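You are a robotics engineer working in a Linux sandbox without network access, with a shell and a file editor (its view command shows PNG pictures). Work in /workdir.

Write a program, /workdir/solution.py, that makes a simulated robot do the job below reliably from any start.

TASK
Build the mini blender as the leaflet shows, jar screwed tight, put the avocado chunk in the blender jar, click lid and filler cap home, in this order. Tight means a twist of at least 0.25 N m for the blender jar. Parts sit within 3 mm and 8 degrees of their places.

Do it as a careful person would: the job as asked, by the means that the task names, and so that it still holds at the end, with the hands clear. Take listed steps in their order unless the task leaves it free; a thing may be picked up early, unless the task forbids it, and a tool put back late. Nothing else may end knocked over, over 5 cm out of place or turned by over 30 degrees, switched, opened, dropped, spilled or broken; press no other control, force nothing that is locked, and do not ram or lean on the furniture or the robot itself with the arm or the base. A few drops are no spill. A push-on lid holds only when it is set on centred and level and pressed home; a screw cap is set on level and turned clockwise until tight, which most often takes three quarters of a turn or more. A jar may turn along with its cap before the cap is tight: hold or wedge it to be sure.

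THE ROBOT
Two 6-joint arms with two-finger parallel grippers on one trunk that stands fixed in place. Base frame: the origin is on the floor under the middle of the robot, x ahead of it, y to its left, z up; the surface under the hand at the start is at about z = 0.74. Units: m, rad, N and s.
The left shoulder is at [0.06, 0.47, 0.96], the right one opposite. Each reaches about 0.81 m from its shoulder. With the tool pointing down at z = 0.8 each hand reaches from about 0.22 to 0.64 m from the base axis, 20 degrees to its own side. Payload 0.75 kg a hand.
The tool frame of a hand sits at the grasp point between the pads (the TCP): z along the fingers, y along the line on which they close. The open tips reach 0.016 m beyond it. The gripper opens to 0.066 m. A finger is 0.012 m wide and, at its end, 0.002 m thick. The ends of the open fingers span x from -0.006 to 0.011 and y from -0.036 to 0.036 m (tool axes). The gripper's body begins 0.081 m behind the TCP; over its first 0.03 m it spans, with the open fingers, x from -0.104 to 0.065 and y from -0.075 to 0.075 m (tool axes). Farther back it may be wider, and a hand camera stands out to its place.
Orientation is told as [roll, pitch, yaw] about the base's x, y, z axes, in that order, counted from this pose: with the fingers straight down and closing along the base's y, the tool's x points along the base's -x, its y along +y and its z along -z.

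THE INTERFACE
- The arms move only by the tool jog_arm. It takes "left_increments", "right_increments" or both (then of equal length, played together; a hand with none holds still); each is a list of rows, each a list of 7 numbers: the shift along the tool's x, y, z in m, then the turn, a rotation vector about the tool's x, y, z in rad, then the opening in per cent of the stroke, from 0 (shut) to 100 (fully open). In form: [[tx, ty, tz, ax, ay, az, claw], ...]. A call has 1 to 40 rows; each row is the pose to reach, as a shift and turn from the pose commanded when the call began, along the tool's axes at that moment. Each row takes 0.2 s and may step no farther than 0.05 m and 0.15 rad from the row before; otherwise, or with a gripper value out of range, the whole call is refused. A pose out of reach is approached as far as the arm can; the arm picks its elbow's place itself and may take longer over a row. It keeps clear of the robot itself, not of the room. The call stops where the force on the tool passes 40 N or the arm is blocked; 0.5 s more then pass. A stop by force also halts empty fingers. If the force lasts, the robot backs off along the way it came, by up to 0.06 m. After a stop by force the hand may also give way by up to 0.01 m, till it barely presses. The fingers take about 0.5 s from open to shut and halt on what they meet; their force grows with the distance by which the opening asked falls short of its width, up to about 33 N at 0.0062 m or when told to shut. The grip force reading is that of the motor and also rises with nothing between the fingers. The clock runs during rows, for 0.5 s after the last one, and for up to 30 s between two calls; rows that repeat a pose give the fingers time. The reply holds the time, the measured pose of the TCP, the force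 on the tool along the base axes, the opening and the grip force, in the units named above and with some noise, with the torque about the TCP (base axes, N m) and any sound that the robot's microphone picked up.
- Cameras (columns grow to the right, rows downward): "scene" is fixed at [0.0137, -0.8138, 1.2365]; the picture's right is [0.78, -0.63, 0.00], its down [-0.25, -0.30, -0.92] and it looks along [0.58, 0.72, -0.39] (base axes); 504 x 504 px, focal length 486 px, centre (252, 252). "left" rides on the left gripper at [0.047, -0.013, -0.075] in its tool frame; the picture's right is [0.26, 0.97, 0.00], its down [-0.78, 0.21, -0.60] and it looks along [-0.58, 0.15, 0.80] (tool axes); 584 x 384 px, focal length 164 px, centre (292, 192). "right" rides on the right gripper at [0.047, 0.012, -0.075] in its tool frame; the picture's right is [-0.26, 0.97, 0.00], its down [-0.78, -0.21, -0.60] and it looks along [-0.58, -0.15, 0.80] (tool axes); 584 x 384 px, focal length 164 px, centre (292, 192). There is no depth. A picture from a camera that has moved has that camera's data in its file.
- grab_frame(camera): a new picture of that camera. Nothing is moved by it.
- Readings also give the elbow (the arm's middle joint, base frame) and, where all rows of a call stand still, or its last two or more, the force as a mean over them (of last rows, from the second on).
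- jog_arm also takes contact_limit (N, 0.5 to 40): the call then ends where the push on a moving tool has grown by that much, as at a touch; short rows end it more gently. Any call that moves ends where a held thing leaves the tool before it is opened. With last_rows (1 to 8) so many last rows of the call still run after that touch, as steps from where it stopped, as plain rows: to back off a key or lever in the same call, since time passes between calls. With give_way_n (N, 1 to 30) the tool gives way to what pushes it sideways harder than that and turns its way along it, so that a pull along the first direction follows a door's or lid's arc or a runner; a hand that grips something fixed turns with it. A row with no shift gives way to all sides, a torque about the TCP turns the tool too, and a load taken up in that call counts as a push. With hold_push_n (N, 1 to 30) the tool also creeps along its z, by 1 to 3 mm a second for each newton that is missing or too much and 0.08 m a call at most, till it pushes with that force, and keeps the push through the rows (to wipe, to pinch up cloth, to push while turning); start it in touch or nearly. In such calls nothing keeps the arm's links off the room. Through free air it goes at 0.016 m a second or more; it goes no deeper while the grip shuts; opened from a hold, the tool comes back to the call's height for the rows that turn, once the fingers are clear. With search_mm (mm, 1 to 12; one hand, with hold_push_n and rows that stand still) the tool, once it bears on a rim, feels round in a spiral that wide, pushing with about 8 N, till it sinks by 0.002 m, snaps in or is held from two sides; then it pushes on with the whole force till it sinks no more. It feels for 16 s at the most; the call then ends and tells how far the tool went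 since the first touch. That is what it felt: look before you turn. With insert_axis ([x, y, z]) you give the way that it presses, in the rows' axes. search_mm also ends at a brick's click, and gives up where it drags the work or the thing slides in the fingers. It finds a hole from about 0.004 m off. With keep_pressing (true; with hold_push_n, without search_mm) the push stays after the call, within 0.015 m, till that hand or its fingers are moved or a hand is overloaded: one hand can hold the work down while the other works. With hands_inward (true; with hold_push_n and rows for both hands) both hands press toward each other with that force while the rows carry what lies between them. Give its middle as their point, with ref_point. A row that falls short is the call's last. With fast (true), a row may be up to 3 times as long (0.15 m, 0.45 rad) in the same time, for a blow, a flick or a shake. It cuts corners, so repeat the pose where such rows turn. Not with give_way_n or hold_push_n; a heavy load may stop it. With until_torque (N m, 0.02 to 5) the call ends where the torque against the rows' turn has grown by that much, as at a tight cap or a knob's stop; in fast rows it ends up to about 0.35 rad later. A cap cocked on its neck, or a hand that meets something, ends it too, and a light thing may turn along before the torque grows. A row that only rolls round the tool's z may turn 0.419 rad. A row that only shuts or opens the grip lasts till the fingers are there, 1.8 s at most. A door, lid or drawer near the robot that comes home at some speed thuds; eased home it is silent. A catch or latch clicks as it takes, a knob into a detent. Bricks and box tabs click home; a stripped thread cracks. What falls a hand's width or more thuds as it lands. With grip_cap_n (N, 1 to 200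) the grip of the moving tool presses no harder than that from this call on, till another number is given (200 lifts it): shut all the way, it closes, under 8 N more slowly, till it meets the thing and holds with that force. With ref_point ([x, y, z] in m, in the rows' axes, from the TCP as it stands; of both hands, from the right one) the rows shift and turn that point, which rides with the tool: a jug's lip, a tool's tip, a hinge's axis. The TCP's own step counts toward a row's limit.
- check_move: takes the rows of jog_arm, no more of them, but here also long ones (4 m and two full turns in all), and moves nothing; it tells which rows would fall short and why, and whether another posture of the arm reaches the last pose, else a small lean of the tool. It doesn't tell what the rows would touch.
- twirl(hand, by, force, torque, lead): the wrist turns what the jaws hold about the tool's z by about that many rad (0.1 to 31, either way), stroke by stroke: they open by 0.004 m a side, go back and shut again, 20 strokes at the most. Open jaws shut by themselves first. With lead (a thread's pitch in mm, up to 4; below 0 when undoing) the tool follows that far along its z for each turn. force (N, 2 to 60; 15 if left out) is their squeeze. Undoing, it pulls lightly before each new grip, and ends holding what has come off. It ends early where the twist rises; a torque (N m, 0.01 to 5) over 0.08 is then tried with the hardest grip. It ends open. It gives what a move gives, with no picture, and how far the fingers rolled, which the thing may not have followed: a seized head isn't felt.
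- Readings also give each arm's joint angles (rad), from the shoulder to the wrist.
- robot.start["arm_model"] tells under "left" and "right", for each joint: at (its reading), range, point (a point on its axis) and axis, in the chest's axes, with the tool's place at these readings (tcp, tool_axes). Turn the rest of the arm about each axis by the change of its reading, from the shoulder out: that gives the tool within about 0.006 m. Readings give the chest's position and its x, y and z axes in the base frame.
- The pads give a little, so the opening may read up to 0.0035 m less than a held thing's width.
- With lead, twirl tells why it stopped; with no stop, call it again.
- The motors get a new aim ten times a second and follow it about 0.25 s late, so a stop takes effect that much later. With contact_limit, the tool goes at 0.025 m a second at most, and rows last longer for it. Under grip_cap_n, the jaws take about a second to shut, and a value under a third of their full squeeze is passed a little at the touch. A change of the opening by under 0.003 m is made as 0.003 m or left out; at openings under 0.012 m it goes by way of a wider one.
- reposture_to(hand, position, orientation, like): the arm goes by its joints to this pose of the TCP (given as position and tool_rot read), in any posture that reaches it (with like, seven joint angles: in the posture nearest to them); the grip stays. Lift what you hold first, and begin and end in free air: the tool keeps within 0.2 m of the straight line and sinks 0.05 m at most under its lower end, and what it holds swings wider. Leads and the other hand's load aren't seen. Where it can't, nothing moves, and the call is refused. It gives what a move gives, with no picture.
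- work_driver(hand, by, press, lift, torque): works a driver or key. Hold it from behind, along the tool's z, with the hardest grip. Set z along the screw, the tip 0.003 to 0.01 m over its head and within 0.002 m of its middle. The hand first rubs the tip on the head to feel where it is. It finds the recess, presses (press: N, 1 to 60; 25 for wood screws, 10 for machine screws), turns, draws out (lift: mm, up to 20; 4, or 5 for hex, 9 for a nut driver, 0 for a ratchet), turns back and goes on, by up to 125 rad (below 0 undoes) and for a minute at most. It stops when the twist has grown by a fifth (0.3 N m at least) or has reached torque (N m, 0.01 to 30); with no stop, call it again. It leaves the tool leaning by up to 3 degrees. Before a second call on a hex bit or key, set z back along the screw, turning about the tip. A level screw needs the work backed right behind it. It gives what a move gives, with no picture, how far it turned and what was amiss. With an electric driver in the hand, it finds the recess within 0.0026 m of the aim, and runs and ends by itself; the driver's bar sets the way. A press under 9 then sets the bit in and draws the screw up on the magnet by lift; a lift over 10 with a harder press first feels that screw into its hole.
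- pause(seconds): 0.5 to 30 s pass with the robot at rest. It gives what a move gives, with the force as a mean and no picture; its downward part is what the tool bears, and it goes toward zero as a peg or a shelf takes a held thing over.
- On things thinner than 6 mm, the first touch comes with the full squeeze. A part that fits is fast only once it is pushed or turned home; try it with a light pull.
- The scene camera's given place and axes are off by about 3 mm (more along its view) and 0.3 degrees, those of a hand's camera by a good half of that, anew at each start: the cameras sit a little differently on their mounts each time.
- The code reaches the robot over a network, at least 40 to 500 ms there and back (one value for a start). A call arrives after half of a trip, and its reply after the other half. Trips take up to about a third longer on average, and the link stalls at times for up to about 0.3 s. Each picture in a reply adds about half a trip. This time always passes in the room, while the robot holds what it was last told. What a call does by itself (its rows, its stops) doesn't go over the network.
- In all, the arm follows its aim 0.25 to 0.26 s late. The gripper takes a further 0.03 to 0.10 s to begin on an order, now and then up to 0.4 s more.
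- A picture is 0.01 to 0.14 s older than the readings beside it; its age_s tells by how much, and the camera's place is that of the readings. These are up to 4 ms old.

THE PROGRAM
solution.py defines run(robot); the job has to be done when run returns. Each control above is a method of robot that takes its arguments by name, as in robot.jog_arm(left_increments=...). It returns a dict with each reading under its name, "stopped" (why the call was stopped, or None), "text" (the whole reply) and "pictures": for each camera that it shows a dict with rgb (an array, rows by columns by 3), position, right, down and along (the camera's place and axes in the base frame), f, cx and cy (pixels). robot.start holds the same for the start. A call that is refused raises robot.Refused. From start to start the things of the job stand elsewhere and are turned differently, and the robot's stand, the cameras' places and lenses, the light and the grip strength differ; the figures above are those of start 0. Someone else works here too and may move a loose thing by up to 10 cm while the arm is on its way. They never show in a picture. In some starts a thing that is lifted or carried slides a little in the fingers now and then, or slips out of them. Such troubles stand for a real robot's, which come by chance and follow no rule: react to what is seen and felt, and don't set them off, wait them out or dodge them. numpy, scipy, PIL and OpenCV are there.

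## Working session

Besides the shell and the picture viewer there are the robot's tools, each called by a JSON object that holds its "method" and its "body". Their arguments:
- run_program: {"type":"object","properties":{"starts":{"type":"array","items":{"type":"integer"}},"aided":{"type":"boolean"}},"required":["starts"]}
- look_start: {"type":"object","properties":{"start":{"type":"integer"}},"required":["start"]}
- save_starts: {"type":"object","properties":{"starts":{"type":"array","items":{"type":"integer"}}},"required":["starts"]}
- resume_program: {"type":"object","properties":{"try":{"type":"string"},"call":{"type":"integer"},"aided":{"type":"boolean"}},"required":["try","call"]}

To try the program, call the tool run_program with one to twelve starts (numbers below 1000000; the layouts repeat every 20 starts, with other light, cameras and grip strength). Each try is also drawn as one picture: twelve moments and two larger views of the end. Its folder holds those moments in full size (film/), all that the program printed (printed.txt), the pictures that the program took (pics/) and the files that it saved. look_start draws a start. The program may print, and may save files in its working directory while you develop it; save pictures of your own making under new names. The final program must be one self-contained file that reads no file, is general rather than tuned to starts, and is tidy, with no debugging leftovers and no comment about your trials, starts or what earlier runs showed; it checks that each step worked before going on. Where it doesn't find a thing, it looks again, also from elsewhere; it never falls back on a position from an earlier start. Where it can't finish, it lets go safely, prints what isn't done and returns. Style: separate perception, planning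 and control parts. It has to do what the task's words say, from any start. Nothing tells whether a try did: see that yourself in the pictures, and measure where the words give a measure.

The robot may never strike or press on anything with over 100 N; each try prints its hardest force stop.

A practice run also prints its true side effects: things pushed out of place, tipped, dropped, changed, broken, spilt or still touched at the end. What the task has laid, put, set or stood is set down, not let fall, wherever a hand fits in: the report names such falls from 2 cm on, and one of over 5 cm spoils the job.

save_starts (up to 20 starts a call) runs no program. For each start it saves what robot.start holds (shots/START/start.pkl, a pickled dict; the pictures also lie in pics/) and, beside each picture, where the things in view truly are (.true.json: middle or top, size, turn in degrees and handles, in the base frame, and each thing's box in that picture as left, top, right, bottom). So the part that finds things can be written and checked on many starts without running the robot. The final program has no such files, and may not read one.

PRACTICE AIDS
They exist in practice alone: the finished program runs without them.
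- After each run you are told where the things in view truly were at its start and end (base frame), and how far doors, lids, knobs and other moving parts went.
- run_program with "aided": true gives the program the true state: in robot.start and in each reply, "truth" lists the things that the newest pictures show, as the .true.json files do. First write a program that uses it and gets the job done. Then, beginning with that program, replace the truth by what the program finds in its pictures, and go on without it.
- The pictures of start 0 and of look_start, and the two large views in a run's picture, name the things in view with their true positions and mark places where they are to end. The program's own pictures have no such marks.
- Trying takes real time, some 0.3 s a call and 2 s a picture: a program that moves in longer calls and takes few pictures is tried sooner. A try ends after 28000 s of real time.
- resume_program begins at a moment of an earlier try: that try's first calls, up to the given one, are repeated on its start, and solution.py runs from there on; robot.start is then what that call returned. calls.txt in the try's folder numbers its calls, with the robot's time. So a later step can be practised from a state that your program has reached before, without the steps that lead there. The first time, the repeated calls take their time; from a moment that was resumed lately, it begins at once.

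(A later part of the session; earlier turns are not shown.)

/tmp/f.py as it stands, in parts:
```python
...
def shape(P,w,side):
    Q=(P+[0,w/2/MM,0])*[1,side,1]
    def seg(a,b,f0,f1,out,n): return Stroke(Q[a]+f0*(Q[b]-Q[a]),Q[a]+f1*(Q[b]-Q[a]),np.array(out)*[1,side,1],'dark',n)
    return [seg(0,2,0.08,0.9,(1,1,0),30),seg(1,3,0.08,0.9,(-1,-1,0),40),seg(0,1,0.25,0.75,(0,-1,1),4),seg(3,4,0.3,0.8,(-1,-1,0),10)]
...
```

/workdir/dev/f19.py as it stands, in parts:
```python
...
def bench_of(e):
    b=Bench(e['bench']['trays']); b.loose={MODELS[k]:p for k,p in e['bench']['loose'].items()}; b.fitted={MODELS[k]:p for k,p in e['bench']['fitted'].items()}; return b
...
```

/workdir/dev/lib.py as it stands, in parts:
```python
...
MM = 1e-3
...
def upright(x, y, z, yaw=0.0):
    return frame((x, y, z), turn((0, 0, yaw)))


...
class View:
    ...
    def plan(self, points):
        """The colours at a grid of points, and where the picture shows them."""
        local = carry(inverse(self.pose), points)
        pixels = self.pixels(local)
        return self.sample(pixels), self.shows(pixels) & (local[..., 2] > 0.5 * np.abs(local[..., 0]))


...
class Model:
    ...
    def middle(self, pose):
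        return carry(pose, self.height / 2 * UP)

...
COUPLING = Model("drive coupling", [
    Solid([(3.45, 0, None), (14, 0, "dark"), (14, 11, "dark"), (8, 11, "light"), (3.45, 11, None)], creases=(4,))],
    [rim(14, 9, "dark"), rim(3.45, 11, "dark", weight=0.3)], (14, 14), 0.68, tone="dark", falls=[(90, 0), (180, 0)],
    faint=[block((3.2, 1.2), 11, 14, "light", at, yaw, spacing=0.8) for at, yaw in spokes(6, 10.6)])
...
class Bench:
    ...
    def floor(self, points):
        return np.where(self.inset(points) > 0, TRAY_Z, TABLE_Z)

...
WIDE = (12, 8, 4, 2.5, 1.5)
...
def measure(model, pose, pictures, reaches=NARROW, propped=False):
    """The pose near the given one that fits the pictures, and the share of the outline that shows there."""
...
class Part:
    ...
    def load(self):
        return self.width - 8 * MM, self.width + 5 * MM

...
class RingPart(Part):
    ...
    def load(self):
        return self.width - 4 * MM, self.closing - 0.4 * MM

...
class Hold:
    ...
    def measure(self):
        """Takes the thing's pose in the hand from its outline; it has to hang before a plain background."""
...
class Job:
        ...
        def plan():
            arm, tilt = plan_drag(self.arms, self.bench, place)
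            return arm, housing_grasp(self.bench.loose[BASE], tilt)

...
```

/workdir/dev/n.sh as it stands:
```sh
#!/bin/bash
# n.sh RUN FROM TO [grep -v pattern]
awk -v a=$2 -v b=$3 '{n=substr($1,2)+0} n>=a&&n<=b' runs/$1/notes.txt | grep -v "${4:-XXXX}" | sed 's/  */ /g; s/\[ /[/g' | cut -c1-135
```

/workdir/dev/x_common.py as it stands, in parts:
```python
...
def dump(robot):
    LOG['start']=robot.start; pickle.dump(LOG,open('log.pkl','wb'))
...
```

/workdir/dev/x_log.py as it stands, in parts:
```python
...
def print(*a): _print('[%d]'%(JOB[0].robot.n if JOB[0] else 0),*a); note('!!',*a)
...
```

View /tmp/ends.png

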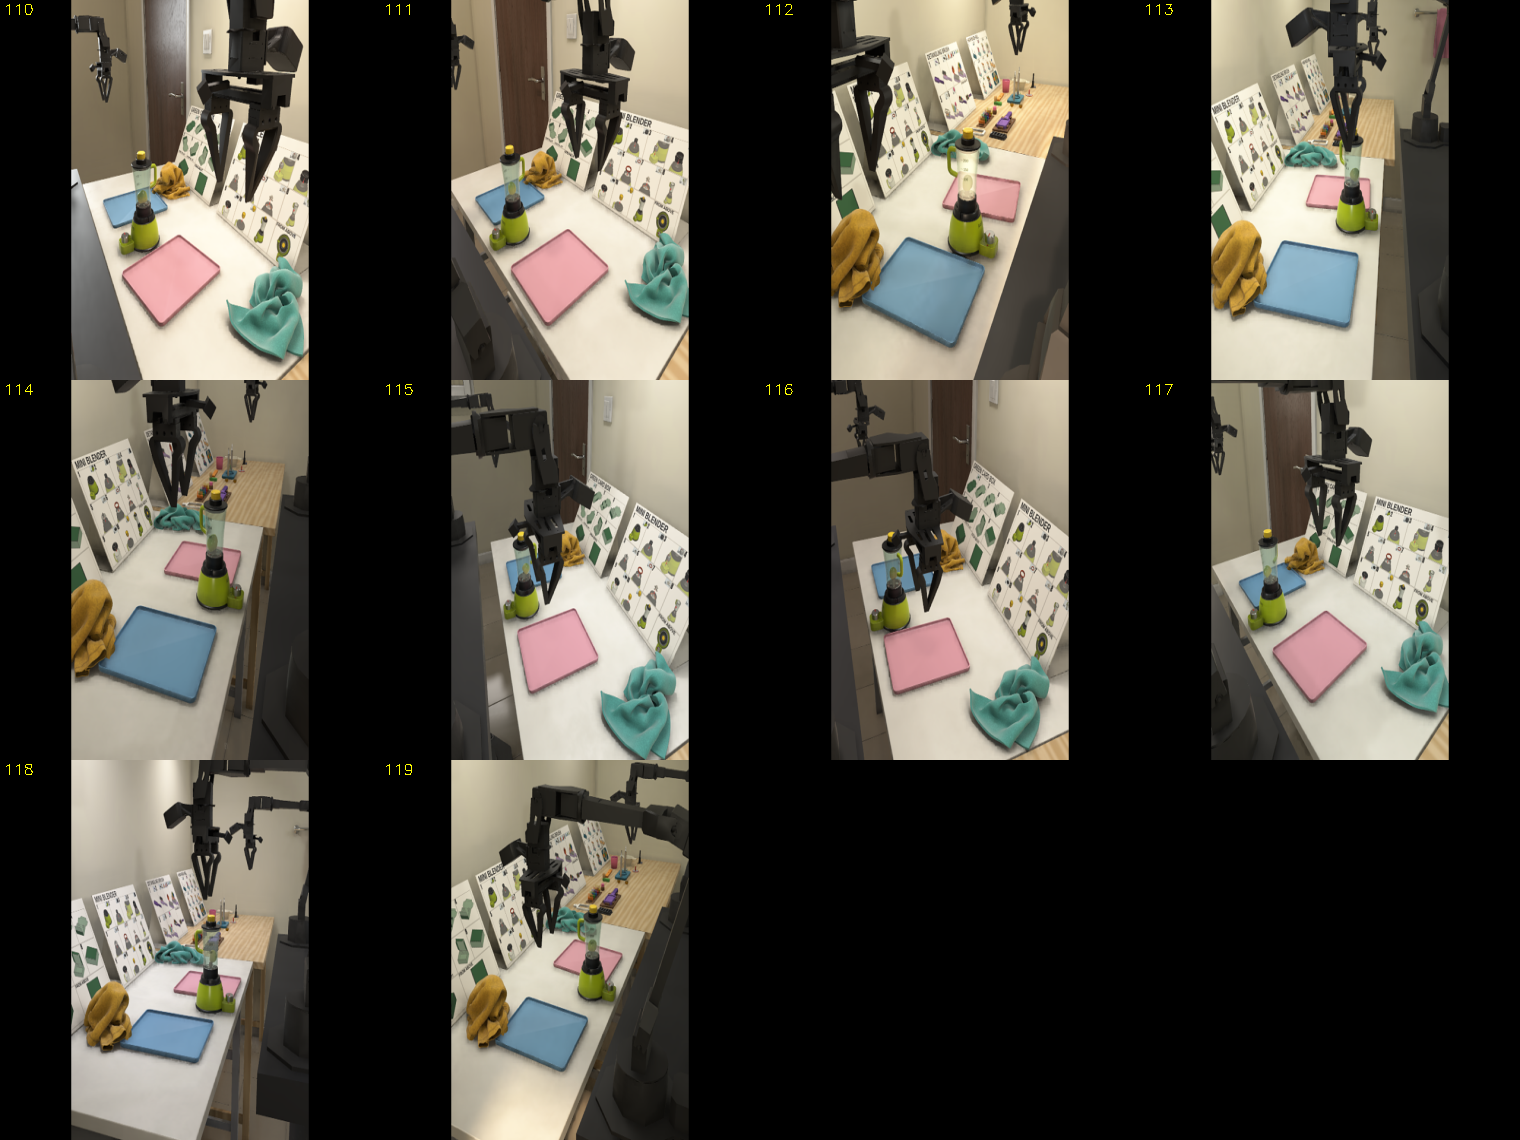

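View /tmp/a.png

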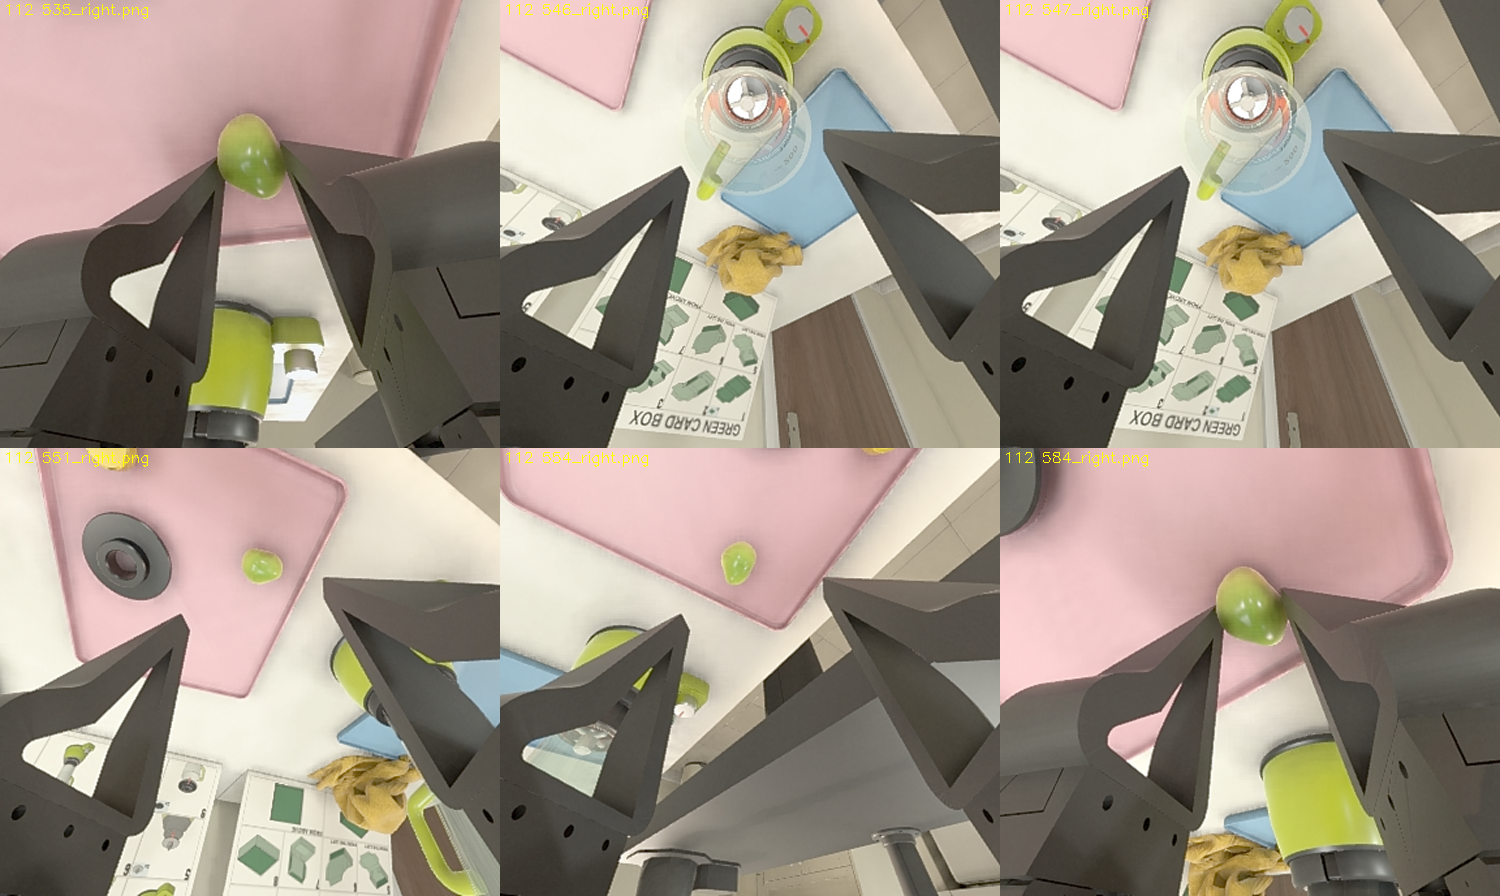

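```bash
cd /workdir && for s in 81 84 85; do echo "=== $s"; grep -n "DROP" runs/054_start$s/notes.txt runs/054_start$s/printed.txt | cut -c1-150; cat runs/054_start$s/printed.txt | cut -c1-140 | tail -12; wc -l runs/054_start$s/notes.txt; done; cat dev/x_log.py; cat dev/f19.py dev/f17.py
```

```text
=== 81
runs/054_start81/notes.txt:26:[85] !! DROP drive coupling row 24 z 119 from base 38
runs/054_start81/printed.txt:1:[85] DROP drive coupling row 24 z 119 from base 38
[85] DROP drive coupling row 24 z 119 from base 38
[86] Fit the drive coupling: it slipped out of the fingers.
[207] Fit the drive coupling: the drive coupling is not where it seems to be.
[276] Fit the drive coupling: the drive coupling is not where it seems to be.
[345] Fit the drive coupling: the drive coupling is not where it seems to be.
[414] Fit the drive coupling: the drive coupling is not where it seems to be.
[418] Not done: Fit the drive coupling; Fit the speed knob; Fit the jar collar; Fit the spindle plate; Fit the sealing ring; Fit the beater;
225 runs/054_start81/notes.txt
=== 84
runs/054_start84/notes.txt:27:[84] !! DROP drive coupling row 7 z 74 from base 152
runs/054_start84/notes.txt:57:[175] !! DROP speed knob row 13 z 79 from base 174
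runs/054_start84/notes.txt:106:[343] !! DROP spindle plate row 44 z 146 from base 62
runs/054_start84/notes.txt:180:[682] !! DROP jar lid row 26 z 251 from base 130
runs/054_start84/printed.txt:1:[84] DROP drive coupling row 7 z 74 from base 152
runs/054_start84/printed.txt:3:[175] DROP speed knob row 13 z 79 from base 174
runs/054_start84/printed.txt:6:[343] DROP spindle plate row 44 z 146 from base 62
runs/054_start84/printed.txt:8:[682] DROP jar lid row 26 z 251 from base 130
[175] DROP speed knob row 13 z 79 from base 174
[176] Fit the speed knob: it slipped out of the fingers.
[305] Fit the spindle plate: it slipped out of the fingers.
[343] DROP spindle plate row 44 z 146 from base 62
[344] Fit the spindle plate: it slipped out of the fingers.
[682] DROP jar lid row 26 z 251 from base 130
[683] Fit the jar lid: it slipped out of the fingers.
[722] Fit the jar lid: the fingers did not take it cleanly.
[756] Fit the jar lid: something is in the fingers' way.
[794] Fit the jar lid: something is in the fingers' way.
[831] Fit the jar lid: something is in the fingers' way.
[835] Not done: Fit the jar lid; Fit the filler cap.
227 runs/054_start84/notes.txt
=== 85
runs/054_start85/notes.txt:26:[85] !! DROP drive coupling row 19 z 115 from base 114
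runs/054_start85/printed.txt:1:[85] DROP drive coupling row 19 z 115 from base 114
    ~~~~~~~~~~~^^^^^^^
  File "solution.py", line 2031, in locate
    self.find(model)
    ~~~~~~~~~^^^^^^^
  File "solution.py", line 2568, in _find1
    try: _find0(j,m)
         ~~~~~~^^^^^
  File "solution.py", line 2539, in find2
    if 'not to be found' in str(e): raise RuntimeError(str(e))
                                    ^^^^^^^^^^^^^^^^^^^^^^^^^^
RuntimeError: the drive coupling is not to be found

145 runs/054_start85/notes.txt
import pickle, time, traceback
np.set_printoptions(precision=1,suppress=True,linewidth=200)
NAMES={'drive coupling':COUPLING,'speed knob':KNOB,'jar collar':COLLAR,'spindle plate':PLATE,'sealing ring':RING,'blunt beater':BEATER,'jar lid':LID,'filler cap':CAP,'mini blender base':BASE,'blender jar':JAR,'avocado chunk':AVOCADO}
TNAME={m:n for n,m in NAMES.items()}; MODELS={m.name:m for m in NAMES.values()}
LOG=dict(pics=[],calls=[],meas=[],cps=[]); TRUTH={}; TAG=['']; JOB=[None]; LINES=[]; SHIFT={}
_print=print
def note(*a): LINES.append('[%d] '%(JOB[0].robot.n if JOB[0] else 0)+' '.join(str(x) for x in a))
def print(*a): _print('[%d]'%(JOB[0].robot.n if JOB[0] else 0),*a); note('!!',*a)
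def truth_of(rep): return {t['name']+' top'*('centre' not in t):t for t in rep.get('truth',[]) if 'centre' in t or 'top' in t}
class Proxy:
    def __init__(s,robot,start=None,n=0): s._r=robot; s.start=start or robot.start; s.n=n; s.Refused=robot.Refused; TRUTH.update(truth_of(s.start)); TRUTH.update(truth_of(robot.start))
    def __getattr__(s,k):
        f=getattr(s._r,k)
        def g(**kw):
            s.n+=1; rep=f(**kw); new=truth_of(rep); j=JOB[0]
            for n,t in new.items():
                if n in NAMES and n in TRUTH and not(n=='mini blender base' and j.busy and j.busy.claw==0 and not j.hold) and not(j.hold and j.hold.part.model is NAMES[n]) and NAMES[n] not in j.bench.fitted and np.linalg.norm(np.subtract(t['centre'],TRUTH[n]['centre']))>0.004: note('MOVED',n,TRUTH[n]['centre'],'->',t['centre'],'yaw',TRUTH[n]['yaw'],t['yaw'],'tilt',t['tilt'])
            TRUTH.update(new)
            LOG['calls'].append((s.n,TAG[0],k,kw,{a:b for a,b in rep.items() if a not in('pictures','truth')}))
            if rep.get('stopped'): note('stopped: %s'%str(rep['stopped'])[:150])
            for l in rep['text'].split('\n'):
                if 'heard' in l.lower(): note(l[:100])
            s.last=rep; return rep
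        return g
def arm_state(a): return dict(chain=dict(a.chain.__dict__),mount=a.mount,trim=a.trim.copy(),aim=a.aim,claw=a.claw,clicks=a.clicks,reply={k:v for k,v in a.reply.items() if k not in('pictures','truth')})
def set_state(a,s):
    a.chain=copy.copy(a.chain); a.chain.__dict__.update(s['chain']); a.mount=s['mount']; a.trim=s['trim']; a.aim=s['aim']; a.claw=s['claw']; a.clicks=s['clicks']; a._read(s['reply'])
def bench_state(b): return dict(trays=b.trays,loose={m.name:p.copy() for m,p in b.loose.items()},fitted={m.name:p.copy() for m,p in b.fitted.items()})
def true_pose(m):
    n=TNAME[m]; b=JOB[0].bench
    if n not in TRUTH or not b.trays: return None
    t=TRUTH[n]; shift=SHIFT.setdefault(0,b.trays[0][:2,3]-TRUTH['blue drying tray']['centre'][:2]); z=t['centre'][2]-t['size'][2]/2; f=b.floor(np.array(t['centre']))
    return upright(*(shift+t['centre'][:2]),f if abs(z-f)<2*MM else z,(t['yaw']+90)*DEG)@frame((0.021*(m is BASE),-0.016*(m is JAR),0))
def terr(m,P):
    T=true_pose(m)
    if T is None: return ''
    if TRUTH[TNAME[m]]['tilt']>40: return 'err %s tilt %.0f/%s'%(1000*(m.middle(P)-T[:3,3])[:2],lean_of(P)/DEG,TRUTH[TNAME[m]]['tilt'])
    return 'err %s'%(1000*(P[:3,3]-T[:3,3]))+(' %.0f'%(wrap(yaw_of(P)-yaw_of(T),m.period)/DEG) if m.period else '')+' tilt %.0f/%s'%(lean_of(P)/DEG,TRUTH[TNAME[m]]['tilt'])
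def wrapf(owner,name,after):
    f=owner[name] if isinstance(owner,dict) else getattr(owner,name)
    def g(*a,**k):
        r=f(*a,**k); after(r,*a,**k); return r
    owner.__setitem__(name,g) if isinstance(owner,dict) else setattr(owner,name,g)
def _look(p,a):
    d=dict(a.robot.last['pictures'][a.side]); d['rgb']=np.asarray(d['rgb'],np.uint8); j=JOB[0]; p.index=len(LOG['pics'])
    LOG['pics'].append(dict(n=a.robot.n,tag=TAG[0],side=a.side,data=d,arm=arm_state(a),truth=dict(TRUTH),bench=bench_state(j.bench),hold=j.hold and (j.hold.part.model.name,j.hold.grip.copy())))
wrapf(Arm,'look',_look); G=globals(); QUIET=[0]
wrapf(G,'calibrate',lambda r,*a: note('cal %.2f'%r[1]))
def _m(r,m,pose,pics,*a,**k):
    if k.get('reaches'): note('see #%d'%pics[-1].index,m.name,'%.2f'%r[1],1000*twist_between(pose,r[0])[:3],terr(m,r[0]))
wrapf(G,'measure',_m)
wrapf(G,'sift',lambda r,m,poses,pics: note('sift #%d'%(pics[-1].index if pics else -1),m.name,' '.join('L%.0f/%.2f'%(lean_of(p)/DEG,s) for p,s in r[:4]),terr(m,r[0][0]) if r else ''))
wrapf(G,'plan_setting',lambda r,arms,b,part: note('setting',r[0].side,type(r[2]).__name__,'t%.0f>%.0f L%.0f>%.0f'%(180-lean_of(r[1])/DEG,180-lean_of(r[3]@inverse(b.loose[part.model])@r[1])/DEG,lean_of(b.loose[part.model])/DEG,lean_of(r[3])/DEG),1000*r[3][:3,3]))
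wrapf(G,'candidates',lambda r,b,m,pics,c,rad: note('cand #%d'%(pics[-1].index if pics else -1),m.name,' '.join('%.2f'%s for _,s in r[:3]),terr(m,r[0][0]) if r else ''))
_find=Job.find
def find(j,m): note('FIND',m.name); _find(j,m)
Job.find=find
def _h(r,h,*a,**k):
    if abs(h.slide[0])>1.1*MM or abs(h.slide[1])>1.1*DEG: note('slide #%d'%r.index,h.slide/(MM,DEG),'w%.1f'%(1000*r.width),terr(h.part.model,h.pose))
wrapf(Hold,'look',_h)
wrapf(G,'measure_pinched',lambda r,m,grip,pinch,p: note('pinched #%d %.2f'%(p.index,r[1]),twist_between(grip,r[0])/np.repeat((MM,DEG),3),terr(m,p.tool@r[0])))
wrapf(Job,'has_entered',lambda r,j: note('entered',r,1000*(j.hold.pose[:3,3]-j.hold.part.seat_pose(j.bench)[:3,3]),terr(j.hold.part.model,j.hold.pose)))
wrapf(G,'measure_stack',lambda r,b,m,pics,*a,**k: note('stack #%d'%pics[-1].index,m.name,'%.2f %.2f'%r[2:],1000*twist_between(b.loose[BASE],r[0])[:3],'on',1000*r[1][:3,3],terr(m,r[0]@r[1])))
wrapf(G,'greenness',lambda r,*a: note('green %.2f'%r))
wrapf(G,'work_place',lambda r,arms,b: r is None or note('place',1000*r[:3,3],'from',1000*b.loose[BASE][:3,3]))
def _p(r,arms,b,part,*a):
    note('plan',r[0].side,'tilt %.0f roll %.0f'%((np.pi-lean_of(r[1]))/DEG,wrap(yaw_of(r[1]@frame(axes=FINGERS_DOWN))-bearing(r[0],r[1][:3,3]))/DEG),'room %.0f'%(1000*b.room(carry(r[1],finger_points(part.opening,part.width)),[part.model]).min()),np.array(r[2:])/DEG)
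wrapf(G,'plan_fitting',_p); wrapf(G,'plan_filling',_p)
wrapf(Arm,'glide',lambda r,a,T,h,p=TIP: note('glide',1000*(carry(a.pose,p)-carry(T,p)),'F%.0f w%.1f'%(a.force[2],1000*a.width)))
wrapf(Arm,'press',lambda r,a,f: f==5 or note('press %d z %.1f F%.0f'%(f,1000*(carry(a.pose,TIP)[2]-TABLE_Z),a.force[2])))
wrapf(Arm,'haul',lambda r,a,T: note('haul err',1000*twist_between(T,a.pose)[:3]))
_tw=Arm.twist.fget; TW=[]
Arm.twist=property(lambda a:(TW.append(round(float(_tw(a)),2)),TW[-1])[1])
wrapf(Job,'tighten',lambda r,j: note('twists',len(TW),TW[-8:],'max early',max(TW[:-6] or [0])))
_attempt=Job.attempt
def attempt(j,name,step):
    TAG[0]=name.split()[-1] if name[0]=='F' else name.split()[0]; note('=====',name,'t=%.0f'%max(a.reply['time_s'] for a in j.arms))
    LOG['cps'].append(dict(name=name,n=j.robot.n,arms=[arm_state(a) for a in j.arms],bench=bench_state(j.bench),busy=j.busy and j.busy.side,truth=dict(TRUTH)))
    return _attempt(j,name,step)
Job.attempt=attempt
RESUME=None; HOOKS=[]
def run(robot):
    if RESUME:
        L=pickle.load(open('/workdir/runs/%s/log.pkl'%RESUME[0],'rb')); c=[c for c in L['cps'] if c['n']==RESUME[1]][0]; TRUTH.update(c['truth'])
        j=JOB[0]=Job(Proxy(robot,L['start'],c['n'])); TRUTH.update(c['truth'])
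        for a,s in zip(j.arms,c['arms']): set_state(a,s)
        b=j.bench; b.trays=c['bench']['trays']; b.loose={MODELS[k]:p for k,p in c['bench']['loose'].items()}; b.fitted={MODELS[k]:p for k,p in c['bench']['fitted'].items()}
        j.busy=next((a for a in j.arms if a.side==c['busy']),None); steps=j.steps(); k=([n for n,_ in steps]+[c['name']]).index(c['name'])%len(steps) or 1; j.steps=lambda: steps[k:k+(RESUME[2] if len(RESUME)>2 else 99)]
    else: j=JOB[0]=Job(Proxy(robot))
    for h in HOOKS: h(j)
    t0=time.process_time()
    try: j.work()
    except Exception: _print(traceback.format_exc()[-700:])
    finally:
        note('cpu %.0f'%(time.process_time()-t0)); LOG['start']=j.robot.start; pickle.dump(LOG,open('log.pkl','wb')); open('notes.txt','w').write('\n'.join(LINES)+'\n')
_lk=Imprint.likeness
def _likeness(im,p,motions):
    r=_lk(im,p,motions)
    if len(motions)<30: note('like #%d %.2f n%d'%(p.index,r.max(),len(im.points)))
    return r
Imprint.likeness=_likeness
wrapf(Job,'has_caught',lambda r,j: note('caught',r,'collar',TRUTH.get('jar collar',{}).get('centre')))
# replay of find episodes: python3 f19.py RUN_startS [model] [max]
from logs import *
import re,time
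ALL=(COUPLING,KNOB,COLLAR,PLATE,RING,BEATER,LID,CAP,BASE,JAR,AVOCADO); MODELS={m.name:m for m in ALL}
TN={COUPLING:'drive coupling',KNOB:'speed knob',COLLAR:'jar collar',PLATE:'spindle plate',RING:'sealing ring',BEATER:'blunt beater',LID:'jar lid',CAP:'filler cap',BASE:'mini blender base',JAR:'blender jar',AVOCADO:'avocado chunk'}
def bench_of(e):
    b=Bench(e['bench']['trays']); b.loose={MODELS[k]:p for k,p in e['bench']['loose'].items()}; b.fitted={MODELS[k]:p for k,p in e['bench']['fitted'].items()}; return b
def episodes(run):
    L,pics=load(run)
    for l in open(rundir(run)+'/notes.txt'):
        m=re.search(r'sift #(\d+) ([a-z ]+?)( L| *$)',l)
        if m and int(m.group(1))>=0: k=int(m.group(1)); yield MODELS[m.group(2).strip()],pics[k-2:k+1],bench_of(L['pics'][k]),l
if __name__=='__main__':
  for run in sys.argv[2:]:
    cnt={}
    for m,ps,b,l in episodes(run):
        cnt[m]=cnt.get(m,0)+1
        if cnt[m]>int(sys.argv[1]): continue
        spot=np.r_[np.mean([p.tool[:2,3] for p in ps],0),TABLE_Z]; t=ps[-1].truth[TN[m]]; c=np.array(t['centre'])
        r=sift(m,guesses(b,m,ps,spot,0.15 if cnt[m]%2 else 0.03),ps)
        print(run[-2:],'#%d'%ps[-1].index,m.name.split()[-1][:6],'t%d d%.0f |'%(t['tilt'],1000*np.linalg.norm((c-spot)[:2])),'; '.join('L%.0f %.2f%s e%.0f z%+.0f'%(lean_of(p)/DEG,s,'*'*int(s>m.sure_at(p)),1000*np.linalg.norm((m.middle(p)-c)[:2]),1000*(m.middle(p)-c)[2]) for p,s in r[:3]))
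from logs import *
import traceback
L=pickle.load(open(rundir('042_start50')+'/log.pkl','rb'))
MODELS={m.name:m for m in (COUPLING,KNOB,COLLAR,PLATE,RING,BEATER,LID,CAP,BASE,JAR,AVOCADO)}
def restore(L,n):
    c=[c for c in L['cps'] if c['n']==n][0]
    r=R(); r.start=L['start']; j=Job(r)
    for a,s in zip(j.arms,c['arms']):
        a.chain=copy.copy(a.chain); a.chain.__dict__.update(s['chain']); a.mount=s['mount']; a.trim=s['trim']; a.aim=s['aim']; a.claw=s['claw']; a._read(s['reply'])
    b=j.bench; b.trays=c['bench']['trays']; b.loose={MODELS[k]:p for k,p in c['bench']['loose'].items()}; b.fitted={MODELS[k]:p for k,p in c['bench']['fitted'].items()}
    j.busy=next((a for a in j.arms if a.side==c['busy']),None)
    return j
if __name__=='__main__':
    j=restore(L,563); np.set_printoptions(precision=3)
    arm,hand,spin=plan_fitting(j.arms,j.bench,TOP_PARTS[1])
    print(hand, arm.chain.posture(hand), arm.chain.limits, arm.chain.stretch(hand))
    for h in (0,0.02,0.035,0.05,0.08,0.12,0.2):
        p=arm.aloft(raised(hand,h)); print(h,p[:3,3],arm.chain.stretch(p),arm.chain.posture(p))
    def play(a,aims,**k):
        a.joints=aims[-1]; a.aim=aims[-1]; return True
    Arm.play=play
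    try: j.approach(CAP,lambda:(arm,hand,spin))
    except Exception: print(traceback.format_exc())
```

```bash
cd /workdir && echo 81; dev/n.sh 054_start81 85 150 | head -32; echo 85; dev/n.sh 054_start85 85 190 | head -34; echo 84; dev/n.sh 054_start84 682 725
```

```text
81
[85] !! DROP drive coupling row 24 z 119 from base 38
[85] stopped: INJECTED
[85] heard: thud
[86] !! Fit the drive coupling: it slipped out of the fingers.
[89] FIND drive coupling
[97] cand #22 avocado chunk 
[97] cand #22 jar collar 0.13 err [-5.8 -55.2 -0.1] 54 tilt 0/0
[97] cand #22 sealing ring 0.08 0.03 0.03 err [-127. -284.5 0. ] tilt 0/0
[97] cand #22 drive coupling 0.87 0.23 0.17 err [-1.9 -0.3 -0.2] tilt 0/0
[97] sift #22 drive coupling L178/0.89 L0/0.87 err [-1.8 -0.5 11.2] tilt 178/0
[106] cand #25 drive coupling 0.93 0.25 0.21 err [-1.7 -0.3 0. ] tilt 0/0
[106] sift #25 drive coupling L178/0.86 L0/0.93 L178/0.86 L0/0.92 err [-1.7 -0.4 11.7] tilt 178/0
[106] setting left FallenPart t28>42 L178>108 [323.9 193. 762. ]
[111] see #26 drive coupling 0.65 [0.2 -1.8 -0.5] err [-1.5 -2.1 11.3] tilt 178/0
[121] glide [-0.3 -0.4 3.8] F11 w45.0
[122] MOVED drive coupling [0.367, 0.073, 0.747] -> [0.371, 0.073, 0.747] yaw -97.0 -94.0 tilt 0
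[134] glide [0.3 0.1 0.5] F6 w21.7
[137] MOVED drive coupling [0.318, 0.197, 0.76] -> [0.324, 0.2, 0.758] yaw -19.0 -99.0 tilt 90
[138] FIND drive coupling
[147] cand #30 jar collar 0.70 0.16 0.13 err [0.4 -0.3 -0.9] -0 tilt 1/0
[147] cand #30 sealing ring 
[147] cand #30 spindle plate 0.24 0.18 0.16 err [-201.4 -144.4 -0.1] tilt 0/0
[147] cand #30 beater 0.74 0.14 0.14 err [0.2 1.1 0.6] -0 tilt 0/0
[147] cand #30 drive coupling 0.29 0.13 0.12 err [-3.9 0. ] tilt 0/90
[147] sift #30 drive coupling L89/0.62 L91/0.49 L177/0.42 err [-0.4 0.1] tilt 89/90
85
[85] !! DROP drive coupling row 19 z 115 from base 114
[85] stopped: INJECTED
[86] !! Fit the drive coupling: it slipped out of the fingers.
[89] FIND drive coupling
[97] cand #22 jar collar 0.80 0.20 0.19 err [0.1 0. -0.5] -0 tilt 0/0
[97] cand #22 sealing ring 0.17 0.12 0.06 err [-36.1 -24.1 0.1] tilt 0/0
[97] cand #22 speed knob 0.72 0.23 err [21. -163.5 -0.5] 128 tilt 0/0
[97] cand #22 drive coupling 0.86 0.14 0.13 err [-0.1 0. ] tilt 0/180
[97] sift #22 drive coupling L0/0.88 err [-0.2 -0.2] tilt 0/180
[107] cand #25 drive coupling 0.90 0.20 0.19 err [0. -0.3] tilt 0/180
[107] sift #25 drive coupling L0/0.92 L0/0.93 err [0. -0.3] tilt 0/180
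[107] plan left tilt 0 roll -80 room 8 [105.]
[112] see #26 drive coupling 0.78 [0.5 -0.1 -0.3] err [0.6 -0.4] tilt 0/180
[120] glide [-1.4 0.6 0.3] F1 w46.1
[128] stack #28 blender base 0.79 0.79 [-1.1 -0.1 0.3] on [0. 0. 0.] err [0. -0.2 0.3] -0 tilt 0/0
[135] glide [-0.1 -0.3 4.7] F8 w25.9
[138] press 10 z 78.2 F16
[139] press 15 z 78.2 F19
[140] press 20 z 78.1 F28
[141] press 25 z 78.1 F29
[142] press 30 z 77.9 F32
[144] slide #30 [-0.5 -3. ] w25.9 err [0.3 -0.6] tilt 3/180
[144] entered True [0.3 -0.5 2.5] err [0.3 -0.6] tilt 3/180
[154] glide [0.3 0.1 1.5] F11 w17.6
[156] press 20 z 85.8 F28
[157] press 26 z 85.9 F36
[158] stopped: stopped in row 3 (left hand): the force on the tool passed its limit at 42 N (the readings are from after the stop); the
[159] press 31 z 85.9 F0
[160] stopped: stopped in row 4 (left hand): the force on the tool passed its limit at 44 N (the readings are from after the stop); the
[161] press 36 z 86.2 F0
[162] stopped: stopped in row 4 (left hand): the force on the tool passed its limit at 45 N (the readings are from after the stop); the
[163] press 44 z 86.0 F0
[164] stopped: stopped in row 4 (left hand): the force on the tool passed its limit at 50 N (the readings are from after the stop); the
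[165] press 52 z 86.1 F-0
84
[682] !! DROP jar lid row 26 z 251 from base 130
[682] stopped: INJECTED
[682] heard: thud
[683] !! Fit the jar lid: it slipped out of the fingers.
[686] FIND jar lid
[697] cand #97 filler cap 
[697] cand #97 jar lid 0.56 0.20 err [2. 0.6] tilt 0/165
[697] sift #97 jar lid L13/0.68 err [1.2 -0.9] tilt 13/165
[706] cand #100 jar lid 0.55 err [1.3 0.5] tilt 0/165
[706] sift #100 jar lid L13/0.66 L10/0.68 err [1.1 -0.9] tilt 13/165
[706] plan right tilt 25 roll 30 room 12 [345.]
[710] see #101 jar lid 0.60 [0.2 -0.6 1.2] err [1.4 -1.5] tilt 13/165
[720] glide [1.8 1.3 2.3] F7 w58.4
[721] MOVED jar lid [0.396, -0.13, 0.761] -> [0.423, -0.141, 0.76] yaw 59.0 63.0 tilt 170
[722] MOVED jar lid [0.423, -0.141, 0.76] -> [0.422, -0.14, 0.755] yaw 63.0 63.0 tilt 180
[722] !! Fit the jar lid: the fingers did not take it cleanly.
[724] FIND jar lid
```

```bash
cd /workdir && dev/n.sh 054_start81 148 210 "cand" | head -14; python3 dev/logs.py 054_start81 25,26,33,34 "(200,90,384,250)"; cp /tmp/a.png /tmp/b.png; python3 dev/logs.py 054_start85 23,24,25,26 "(200,90,384,250)"; python3 - <<'E'
import cv2,numpy as np
a,b=cv2.imread('/tmp/b.png'),cv2.imread('/tmp/a.png'); h=min(a.shape[0],b.shape[0]); im=np.hstack([a[:h],b[:h]]); k=1500/im.shape[1]; cv2.imwrite('/tmp/a.png',cv2.resize(im,None,fx=k,fy=k,interpolation=cv2.INTER_AREA))
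E
```

```text
[153] sift #33 drive coupling L89/0.64 L89/0.64 L88/0.43 L89/0.42 err [-0.3 0.2] tilt 89/90
[153] setting left FallenPart t41>42 L89>6 [457.4 243.5 746. ]
[156] see #34 drive coupling 0.50 [0.3 0.2 -1. ] err [0. 0.4] tilt 85/90
[156] FIND drive coupling
[164] sift #37 drive coupling L89/0.60 L87/0.44 L176/0.39 err [-0.3 0.1] tilt 89/90
[170] sift #40 drive coupling L89/0.63 L89/0.63 L86/0.44 L87/0.42 err [-0.3 0.1] tilt 89/90
[170] setting left FallenPart t41>42 L89>6 [457.4 243.5 746. ]
[173] see #41 drive coupling 0.46 [-0.1 0.4 -0.6] err [-0.4 0.5] tilt 88/90
[173] FIND drive coupling
[181] sift #44 drive coupling L88/0.60 L87/0.47 err [-0.2 0.1] tilt 88/90
[187] sift #47 drive coupling L89/0.63 L89/0.63 L88/0.43 L88/0.43 err [-0.2 0.2] tilt 89/90
[187] setting left FallenPart t41>42 L89>6 [457.4 243.5 746. ]
[190] see #48 drive coupling 0.50 [0.3 0.2 -1. ] err [0.1 0.5] tilt 85/90
[190] FIND drive coupling
```

View /tmp/a.png

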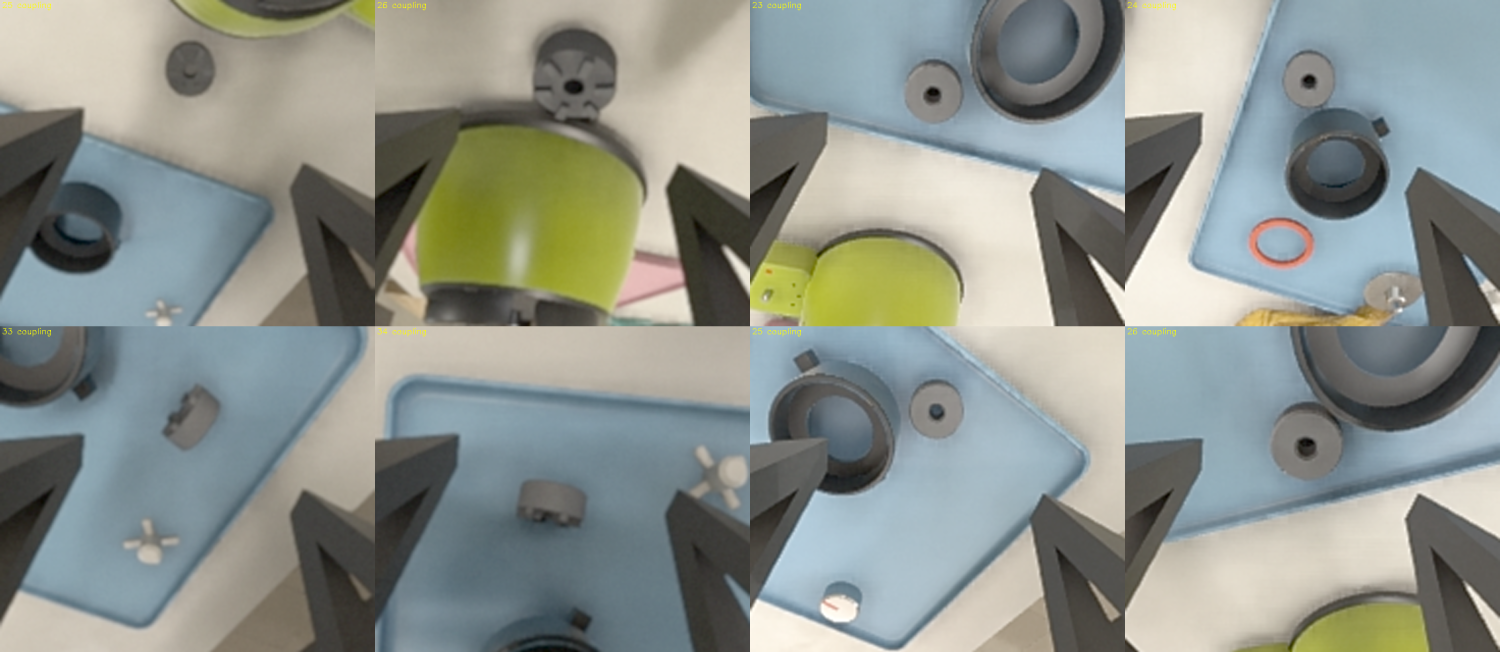

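```bash
cd /workdir && for d in runs/0[3-5]*_start*; do f=$d/printed.txt; [ -f $f ] || continue; if grep -q "slipped" $f && ! grep -q "_drops\|DROP_P" $d/solution.py; then echo "$(basename $d): $(grep -h slipped $f | sed 's/: it slipped.*//; s/Fit the //' | paste -s -d,) => $(tail -1 $f | cut -c1-45)"; fi; done; echo; n=0; for d in runs/0[3-5]*_start*; do grep -q "DROP_P\|^RESUME=(" $d/solution.py || n=$((n+1)); done; echo total $n; sed -n 1,516p src/c_vision.py | grep -n "def \|^class " | paste -s | cut -c1-2500; grep -n "def plan" -A14 src/c_vision.py; cat dev/logs.py | head -30
```

```text
033_start28: [138] speed knob => [349] Not done: Fit the speed knob; Fit the j
034_start15: [486] Put the avocado chunk in => [666] The job is done.
039_start14: [795] jar collar => [1338] The job is done.
043_start53: [486] Put the avocado chunk in => [653] The job is done.
044_start62: [483] Put the avocado chunk in => [1082] Not done: Put the avocado chunk in; Fi
044_start64: [487] Put the avocado chunk in => [665] The job is done.
044_start69: [492] Put the avocado chunk in => [676] The job is done.
045_start64: [487] Put the avocado chunk in => [558] The job is done.
046_start62: [482] Put the avocado chunk in => [603] The job is done.
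049_start106: spindle plate => Not done: Fit the blender jar; Screw the jar 
050_start100: [190] jar collar => [427] The job is done.
053_start92: [547] Put the avocado chunk in => [734] The job is done.
053_start99: [196] jar collar => [718] The job is done.
055_start112: Put the avocado chunk in => The job is done.

total 82
23:class View:	26:    def __init__(self, data):	34:    def pose(self):	37:    def pixels(self, points):	41:    def rays(self, pixels):	45:    def sample(self, pixels, image=None):	51:    def shows(self, pixels):	57:    def hull(self, points):	61:    def hide(self, points, margin=2):	67:    def plan(self, points):	74:class Picture(View):	77:    def __init__(self, data, arm):	85:    def tool(self):	89:    def pose(self):	92:    def hide_hand(self):	101:def camera_pose(data):	106:class Solid:	117:    def __init__(self, profile, half=(0, 0), at=(0, 0, 0), yaw=0.0, creases=(), spacing=1.2, opaque=True):	136:    def _path(self):	149:    def all_round(self, tone):	155:    def _ring(self, corner):	159:    def _direction(self, vector):	162:    def corners(self):	165:    def distance(self, points):	173:    def edges(self, eye):	181:        def add(points, steps, out, weights):	209:class Stroke:	214:    def __init__(self, start, end, out, tone, count=30):	219:    def corners(self):	222:    def edges(self, eye):	226:class Hoop(Stroke):	229:    def __init__(self, radius, height, tone, inside=True, count=80):	236:class Tube:	241:    def __init__(self, start, end, radius, tone):	246:    def corners(self):	250:    def distance(self, points):	254:    def edges(self, eye):	261:class Screen:	264:    def __init__(self, solid, pose):	267:    def distance(self, points):	271:def visible_edges(shape, eye, screens=()):	283:def edge_strength(colours, weights, gap):	291:class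 Sighting:	294:    def __init__(self, picture, shape, place, screens=(), masked=True, jitter=(0.25 * MM, 0.06 * DEG)):	299:    def outline(self, pose):	315:    def match(self, pose, reach):	343:    def misses(self, pose):	346:    def evidence(self, pose, slack=1.5):	351:    def equations(self, pose, spread):	364:class Fit:	367:    def __init__(self, sightings, spreads, reaches=(6, 4, 2.5, 1.5)):	387:    def support(self, sightings=None):	397:def gradients(colours, floor):	403:def line_field(across, along):	409:class Imprint:	412:    def __init__(self, picture, shape, grip):	426:    def _field(picture):	430:    def likeness(self, picture, motions):	438:class Mark:	441:    def __init__(self, points, normals, weights, height, tone):	444:    def kernels(self, yaw, cell):	455:def rim(radius, height, tone, half=(0, 0), at=(0, 0), yaw=0.0, weight=1.0):	464:def trace(shape, pose, layer):	476:def edge_field(views, points, tone):	494:def search(views, marks, centre, radius, floor, yaws=(0.0,), cell=MM, count=4):
67:    def plan(self, points):
68-        """The colours at a grid of points, and where the picture shows them."""
69-        local = carry(inverse(self.pose), points)
70-        pixels = self.pixels(local)
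71-        return self.sample(pixels), self.shows(pixels) & (local[..., 2] > 0.5 * np.abs(local[..., 0]))
72-
73-
74-class Picture(View):
75-    """A picture of a hand camera with the joint readings and the opening that belong to it."""
76-
77-    def __init__(self, data, arm):
78-        super().__init__(data)
79-        self.arm = arm
80-        self.joints = arm.told.blend(arm.joints, self.told_pose @ inverse(arm.told_mount))
81-        self.width = arm.width
import sys; sys.path.insert(0,'/workdir/dev')
from lib import *; from viz import *
import pickle,glob,copy
np.set_printoptions(precision=1,suppress=True,linewidth=220)
class R: pass
def rundir(r):
    r=str(r); return sorted(glob.glob('/workdir/runs/'+(r if '_' in r else r.zfill(3)+'_*')))[0]
def load(run):
    L=pickle.load(open(rundir(run)+'/log.pkl','rb')); r=R(); r.start=L['start']; A={h:Arm(r,h) for h in('left','right')}; pics=[]
    for i,e in enumerate(L['pics']):
        a=copy.copy(A[e['side']]); s=e['arm']; a.chain=copy.copy(a.chain); a.chain.__dict__.update(s['chain']); a.mount=s['mount']; a._read(s['reply'])
        p=Picture(e['data'],a); p.tag=e['tag']; p.n=e['n']; p.truth=e['truth']; p.index=i; p.raw=e['data']['rgb']; pics.append(p)
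    return L,pics
def crop(p,box=(172,92,412,292),size=480,gamma=0.6):
    im=(255*(p.raw/255.)**gamma).astype(np.uint8)[box[1]:box[3],box[0]:box[2]]; k=size/im.shape[1]
    return cv2.resize(im,None,fx=k,fy=k,interpolation=cv2.INTER_CUBIC)
if __name__=='__main__':
    L,pics=load(sys.argv[1])
    if len(sys.argv)==2: print([(p.index,p.n,p.tag) for p in pics if p.tag!='survey'])
    else:
        idx=[int(i) for i in sys.argv[2].split(',')]; box=eval(sys.argv[3]) if len(sys.argv)>3 else (172,112,412,322)
        tile([crop(pics[i],box,500 if len(idx)>4 else 700) for i in idx],cols=3 if len(idx)>4 else 2,labels=['%d %s'%(pics[i].index,pics[i].tag) for i in idx])
```

```bash
cd /workdir && cat > dev/f25.py <<'E'
# teeth of the coupling: six-fold pattern on its upper face
from f19 import *
def teeth(picture, middle):
    yaws=np.arange(48)*2*np.pi/48
    rings=np.array([middle+np.c_[r*np.cos(yaws),r*np.sin(yaws),np.full(48,5.5*MM)] for r in (8.5*MM,10*MM)])
    colours,shown=picture.plan(rings)
    grey=colours.mean((0,2)); F=np.abs(np.fft.rfft(grey))/len(grey)/grey.mean()
    return F[6],F[12],np.sqrt((F[5:14]**2).sum()),shown.mean()
rows=[]
for d in sorted(glob.glob('/workdir/runs/0[3-5]*_start*')):
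    run=d.split('/')[-1]
    try: L=pickle.load(open(d+'/log.pkl','rb'))
    except Exception: continue
    ks=[k for k,e in enumerate(L['pics']) if e['tag']=='coupling' and not e['hold'] and 'drive coupling' in e['truth'] and 'drive coupling' not in e['bench']['fitted']]
    if not ks: continue
    try: L,pics=load(run)
    except Exception as x: continue
    for k in ks:
        p=pics[k]; t=p.truth['drive coupling']; b=bench_of(L['pics'][k]); c=np.array(t['centre'])
        if 20<t['tilt']<160 or c[2]>0.77: continue
        dist=np.linalg.norm(p.pose[:3,3]-c)
        if dist>0.23 or p.width<0.06: continue
        pose,s=measure(COUPLING,upright(*c[:2],b.floor(c)),[p],WIDE)
        if s<0.6: continue
        rows.append((run,k,t['tilt']>90,dist,s,*teeth(p,COUPLING.middle(pose))))
pickle.dump(rows,open('/tmp/teeth.pkl','wb'))
for near in (1,0):
  for down in (0,1):
    r=np.array([x[3:] for x in rows if x[2]==down and (x[3]<0.15)==near])
    print('near' if near else 'far','down' if down else 'up',len(r))
    if len(r): print(np.array2string(np.percentile(r,[0,5,50,95,100],axis=0).T,precision=3))
E
cd dev && time python3 f25.py
```

```text
near up 69
[[0.117 0.129 0.132 0.137 0.138]
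 [0.794 0.97  0.987 1.    1.   ]
 [0.005 0.013 0.037 0.058 0.064]
 [0.02  0.023 0.032 0.042 0.045]
 [0.049 0.052 0.07  0.088 0.117]
 [1.    1.    1.    1.    1.   ]]
near down 1
[[0.137 0.137 0.137 0.137 0.137]
 [0.775 0.775 0.775 0.775 0.775]
 [0.002 0.002 0.002 0.002 0.002]
 [0.001 0.001 0.001 0.001 0.001]
 [0.004 0.004 0.004 0.004 0.004]
 [1.    1.    1.    1.    1.   ]]
far up 68
[[0.167 0.177 0.212 0.229 0.23 ]
 [0.797 0.879 0.954 1.    1.   ]
 [0.002 0.005 0.017 0.056 0.079]
 [0.008 0.013 0.034 0.06  0.071]
 [0.026 0.034 0.075 0.177 0.19 ]
 [0.594 0.98  1.    1.    1.   ]]
far down 6
[[0.173 0.177 0.201 0.224 0.227]
 [0.784 0.785 0.846 0.923 0.929]
 [0.001 0.001 0.001 0.002 0.002]
 [0.    0.    0.001 0.001 0.001]
 [0.003 0.003 0.004 0.005 0.005]
 [1.    1.    1.    1.    1.   ]]
real	0m39.362s
user	0m30.631s
sys	0m6.696s
```

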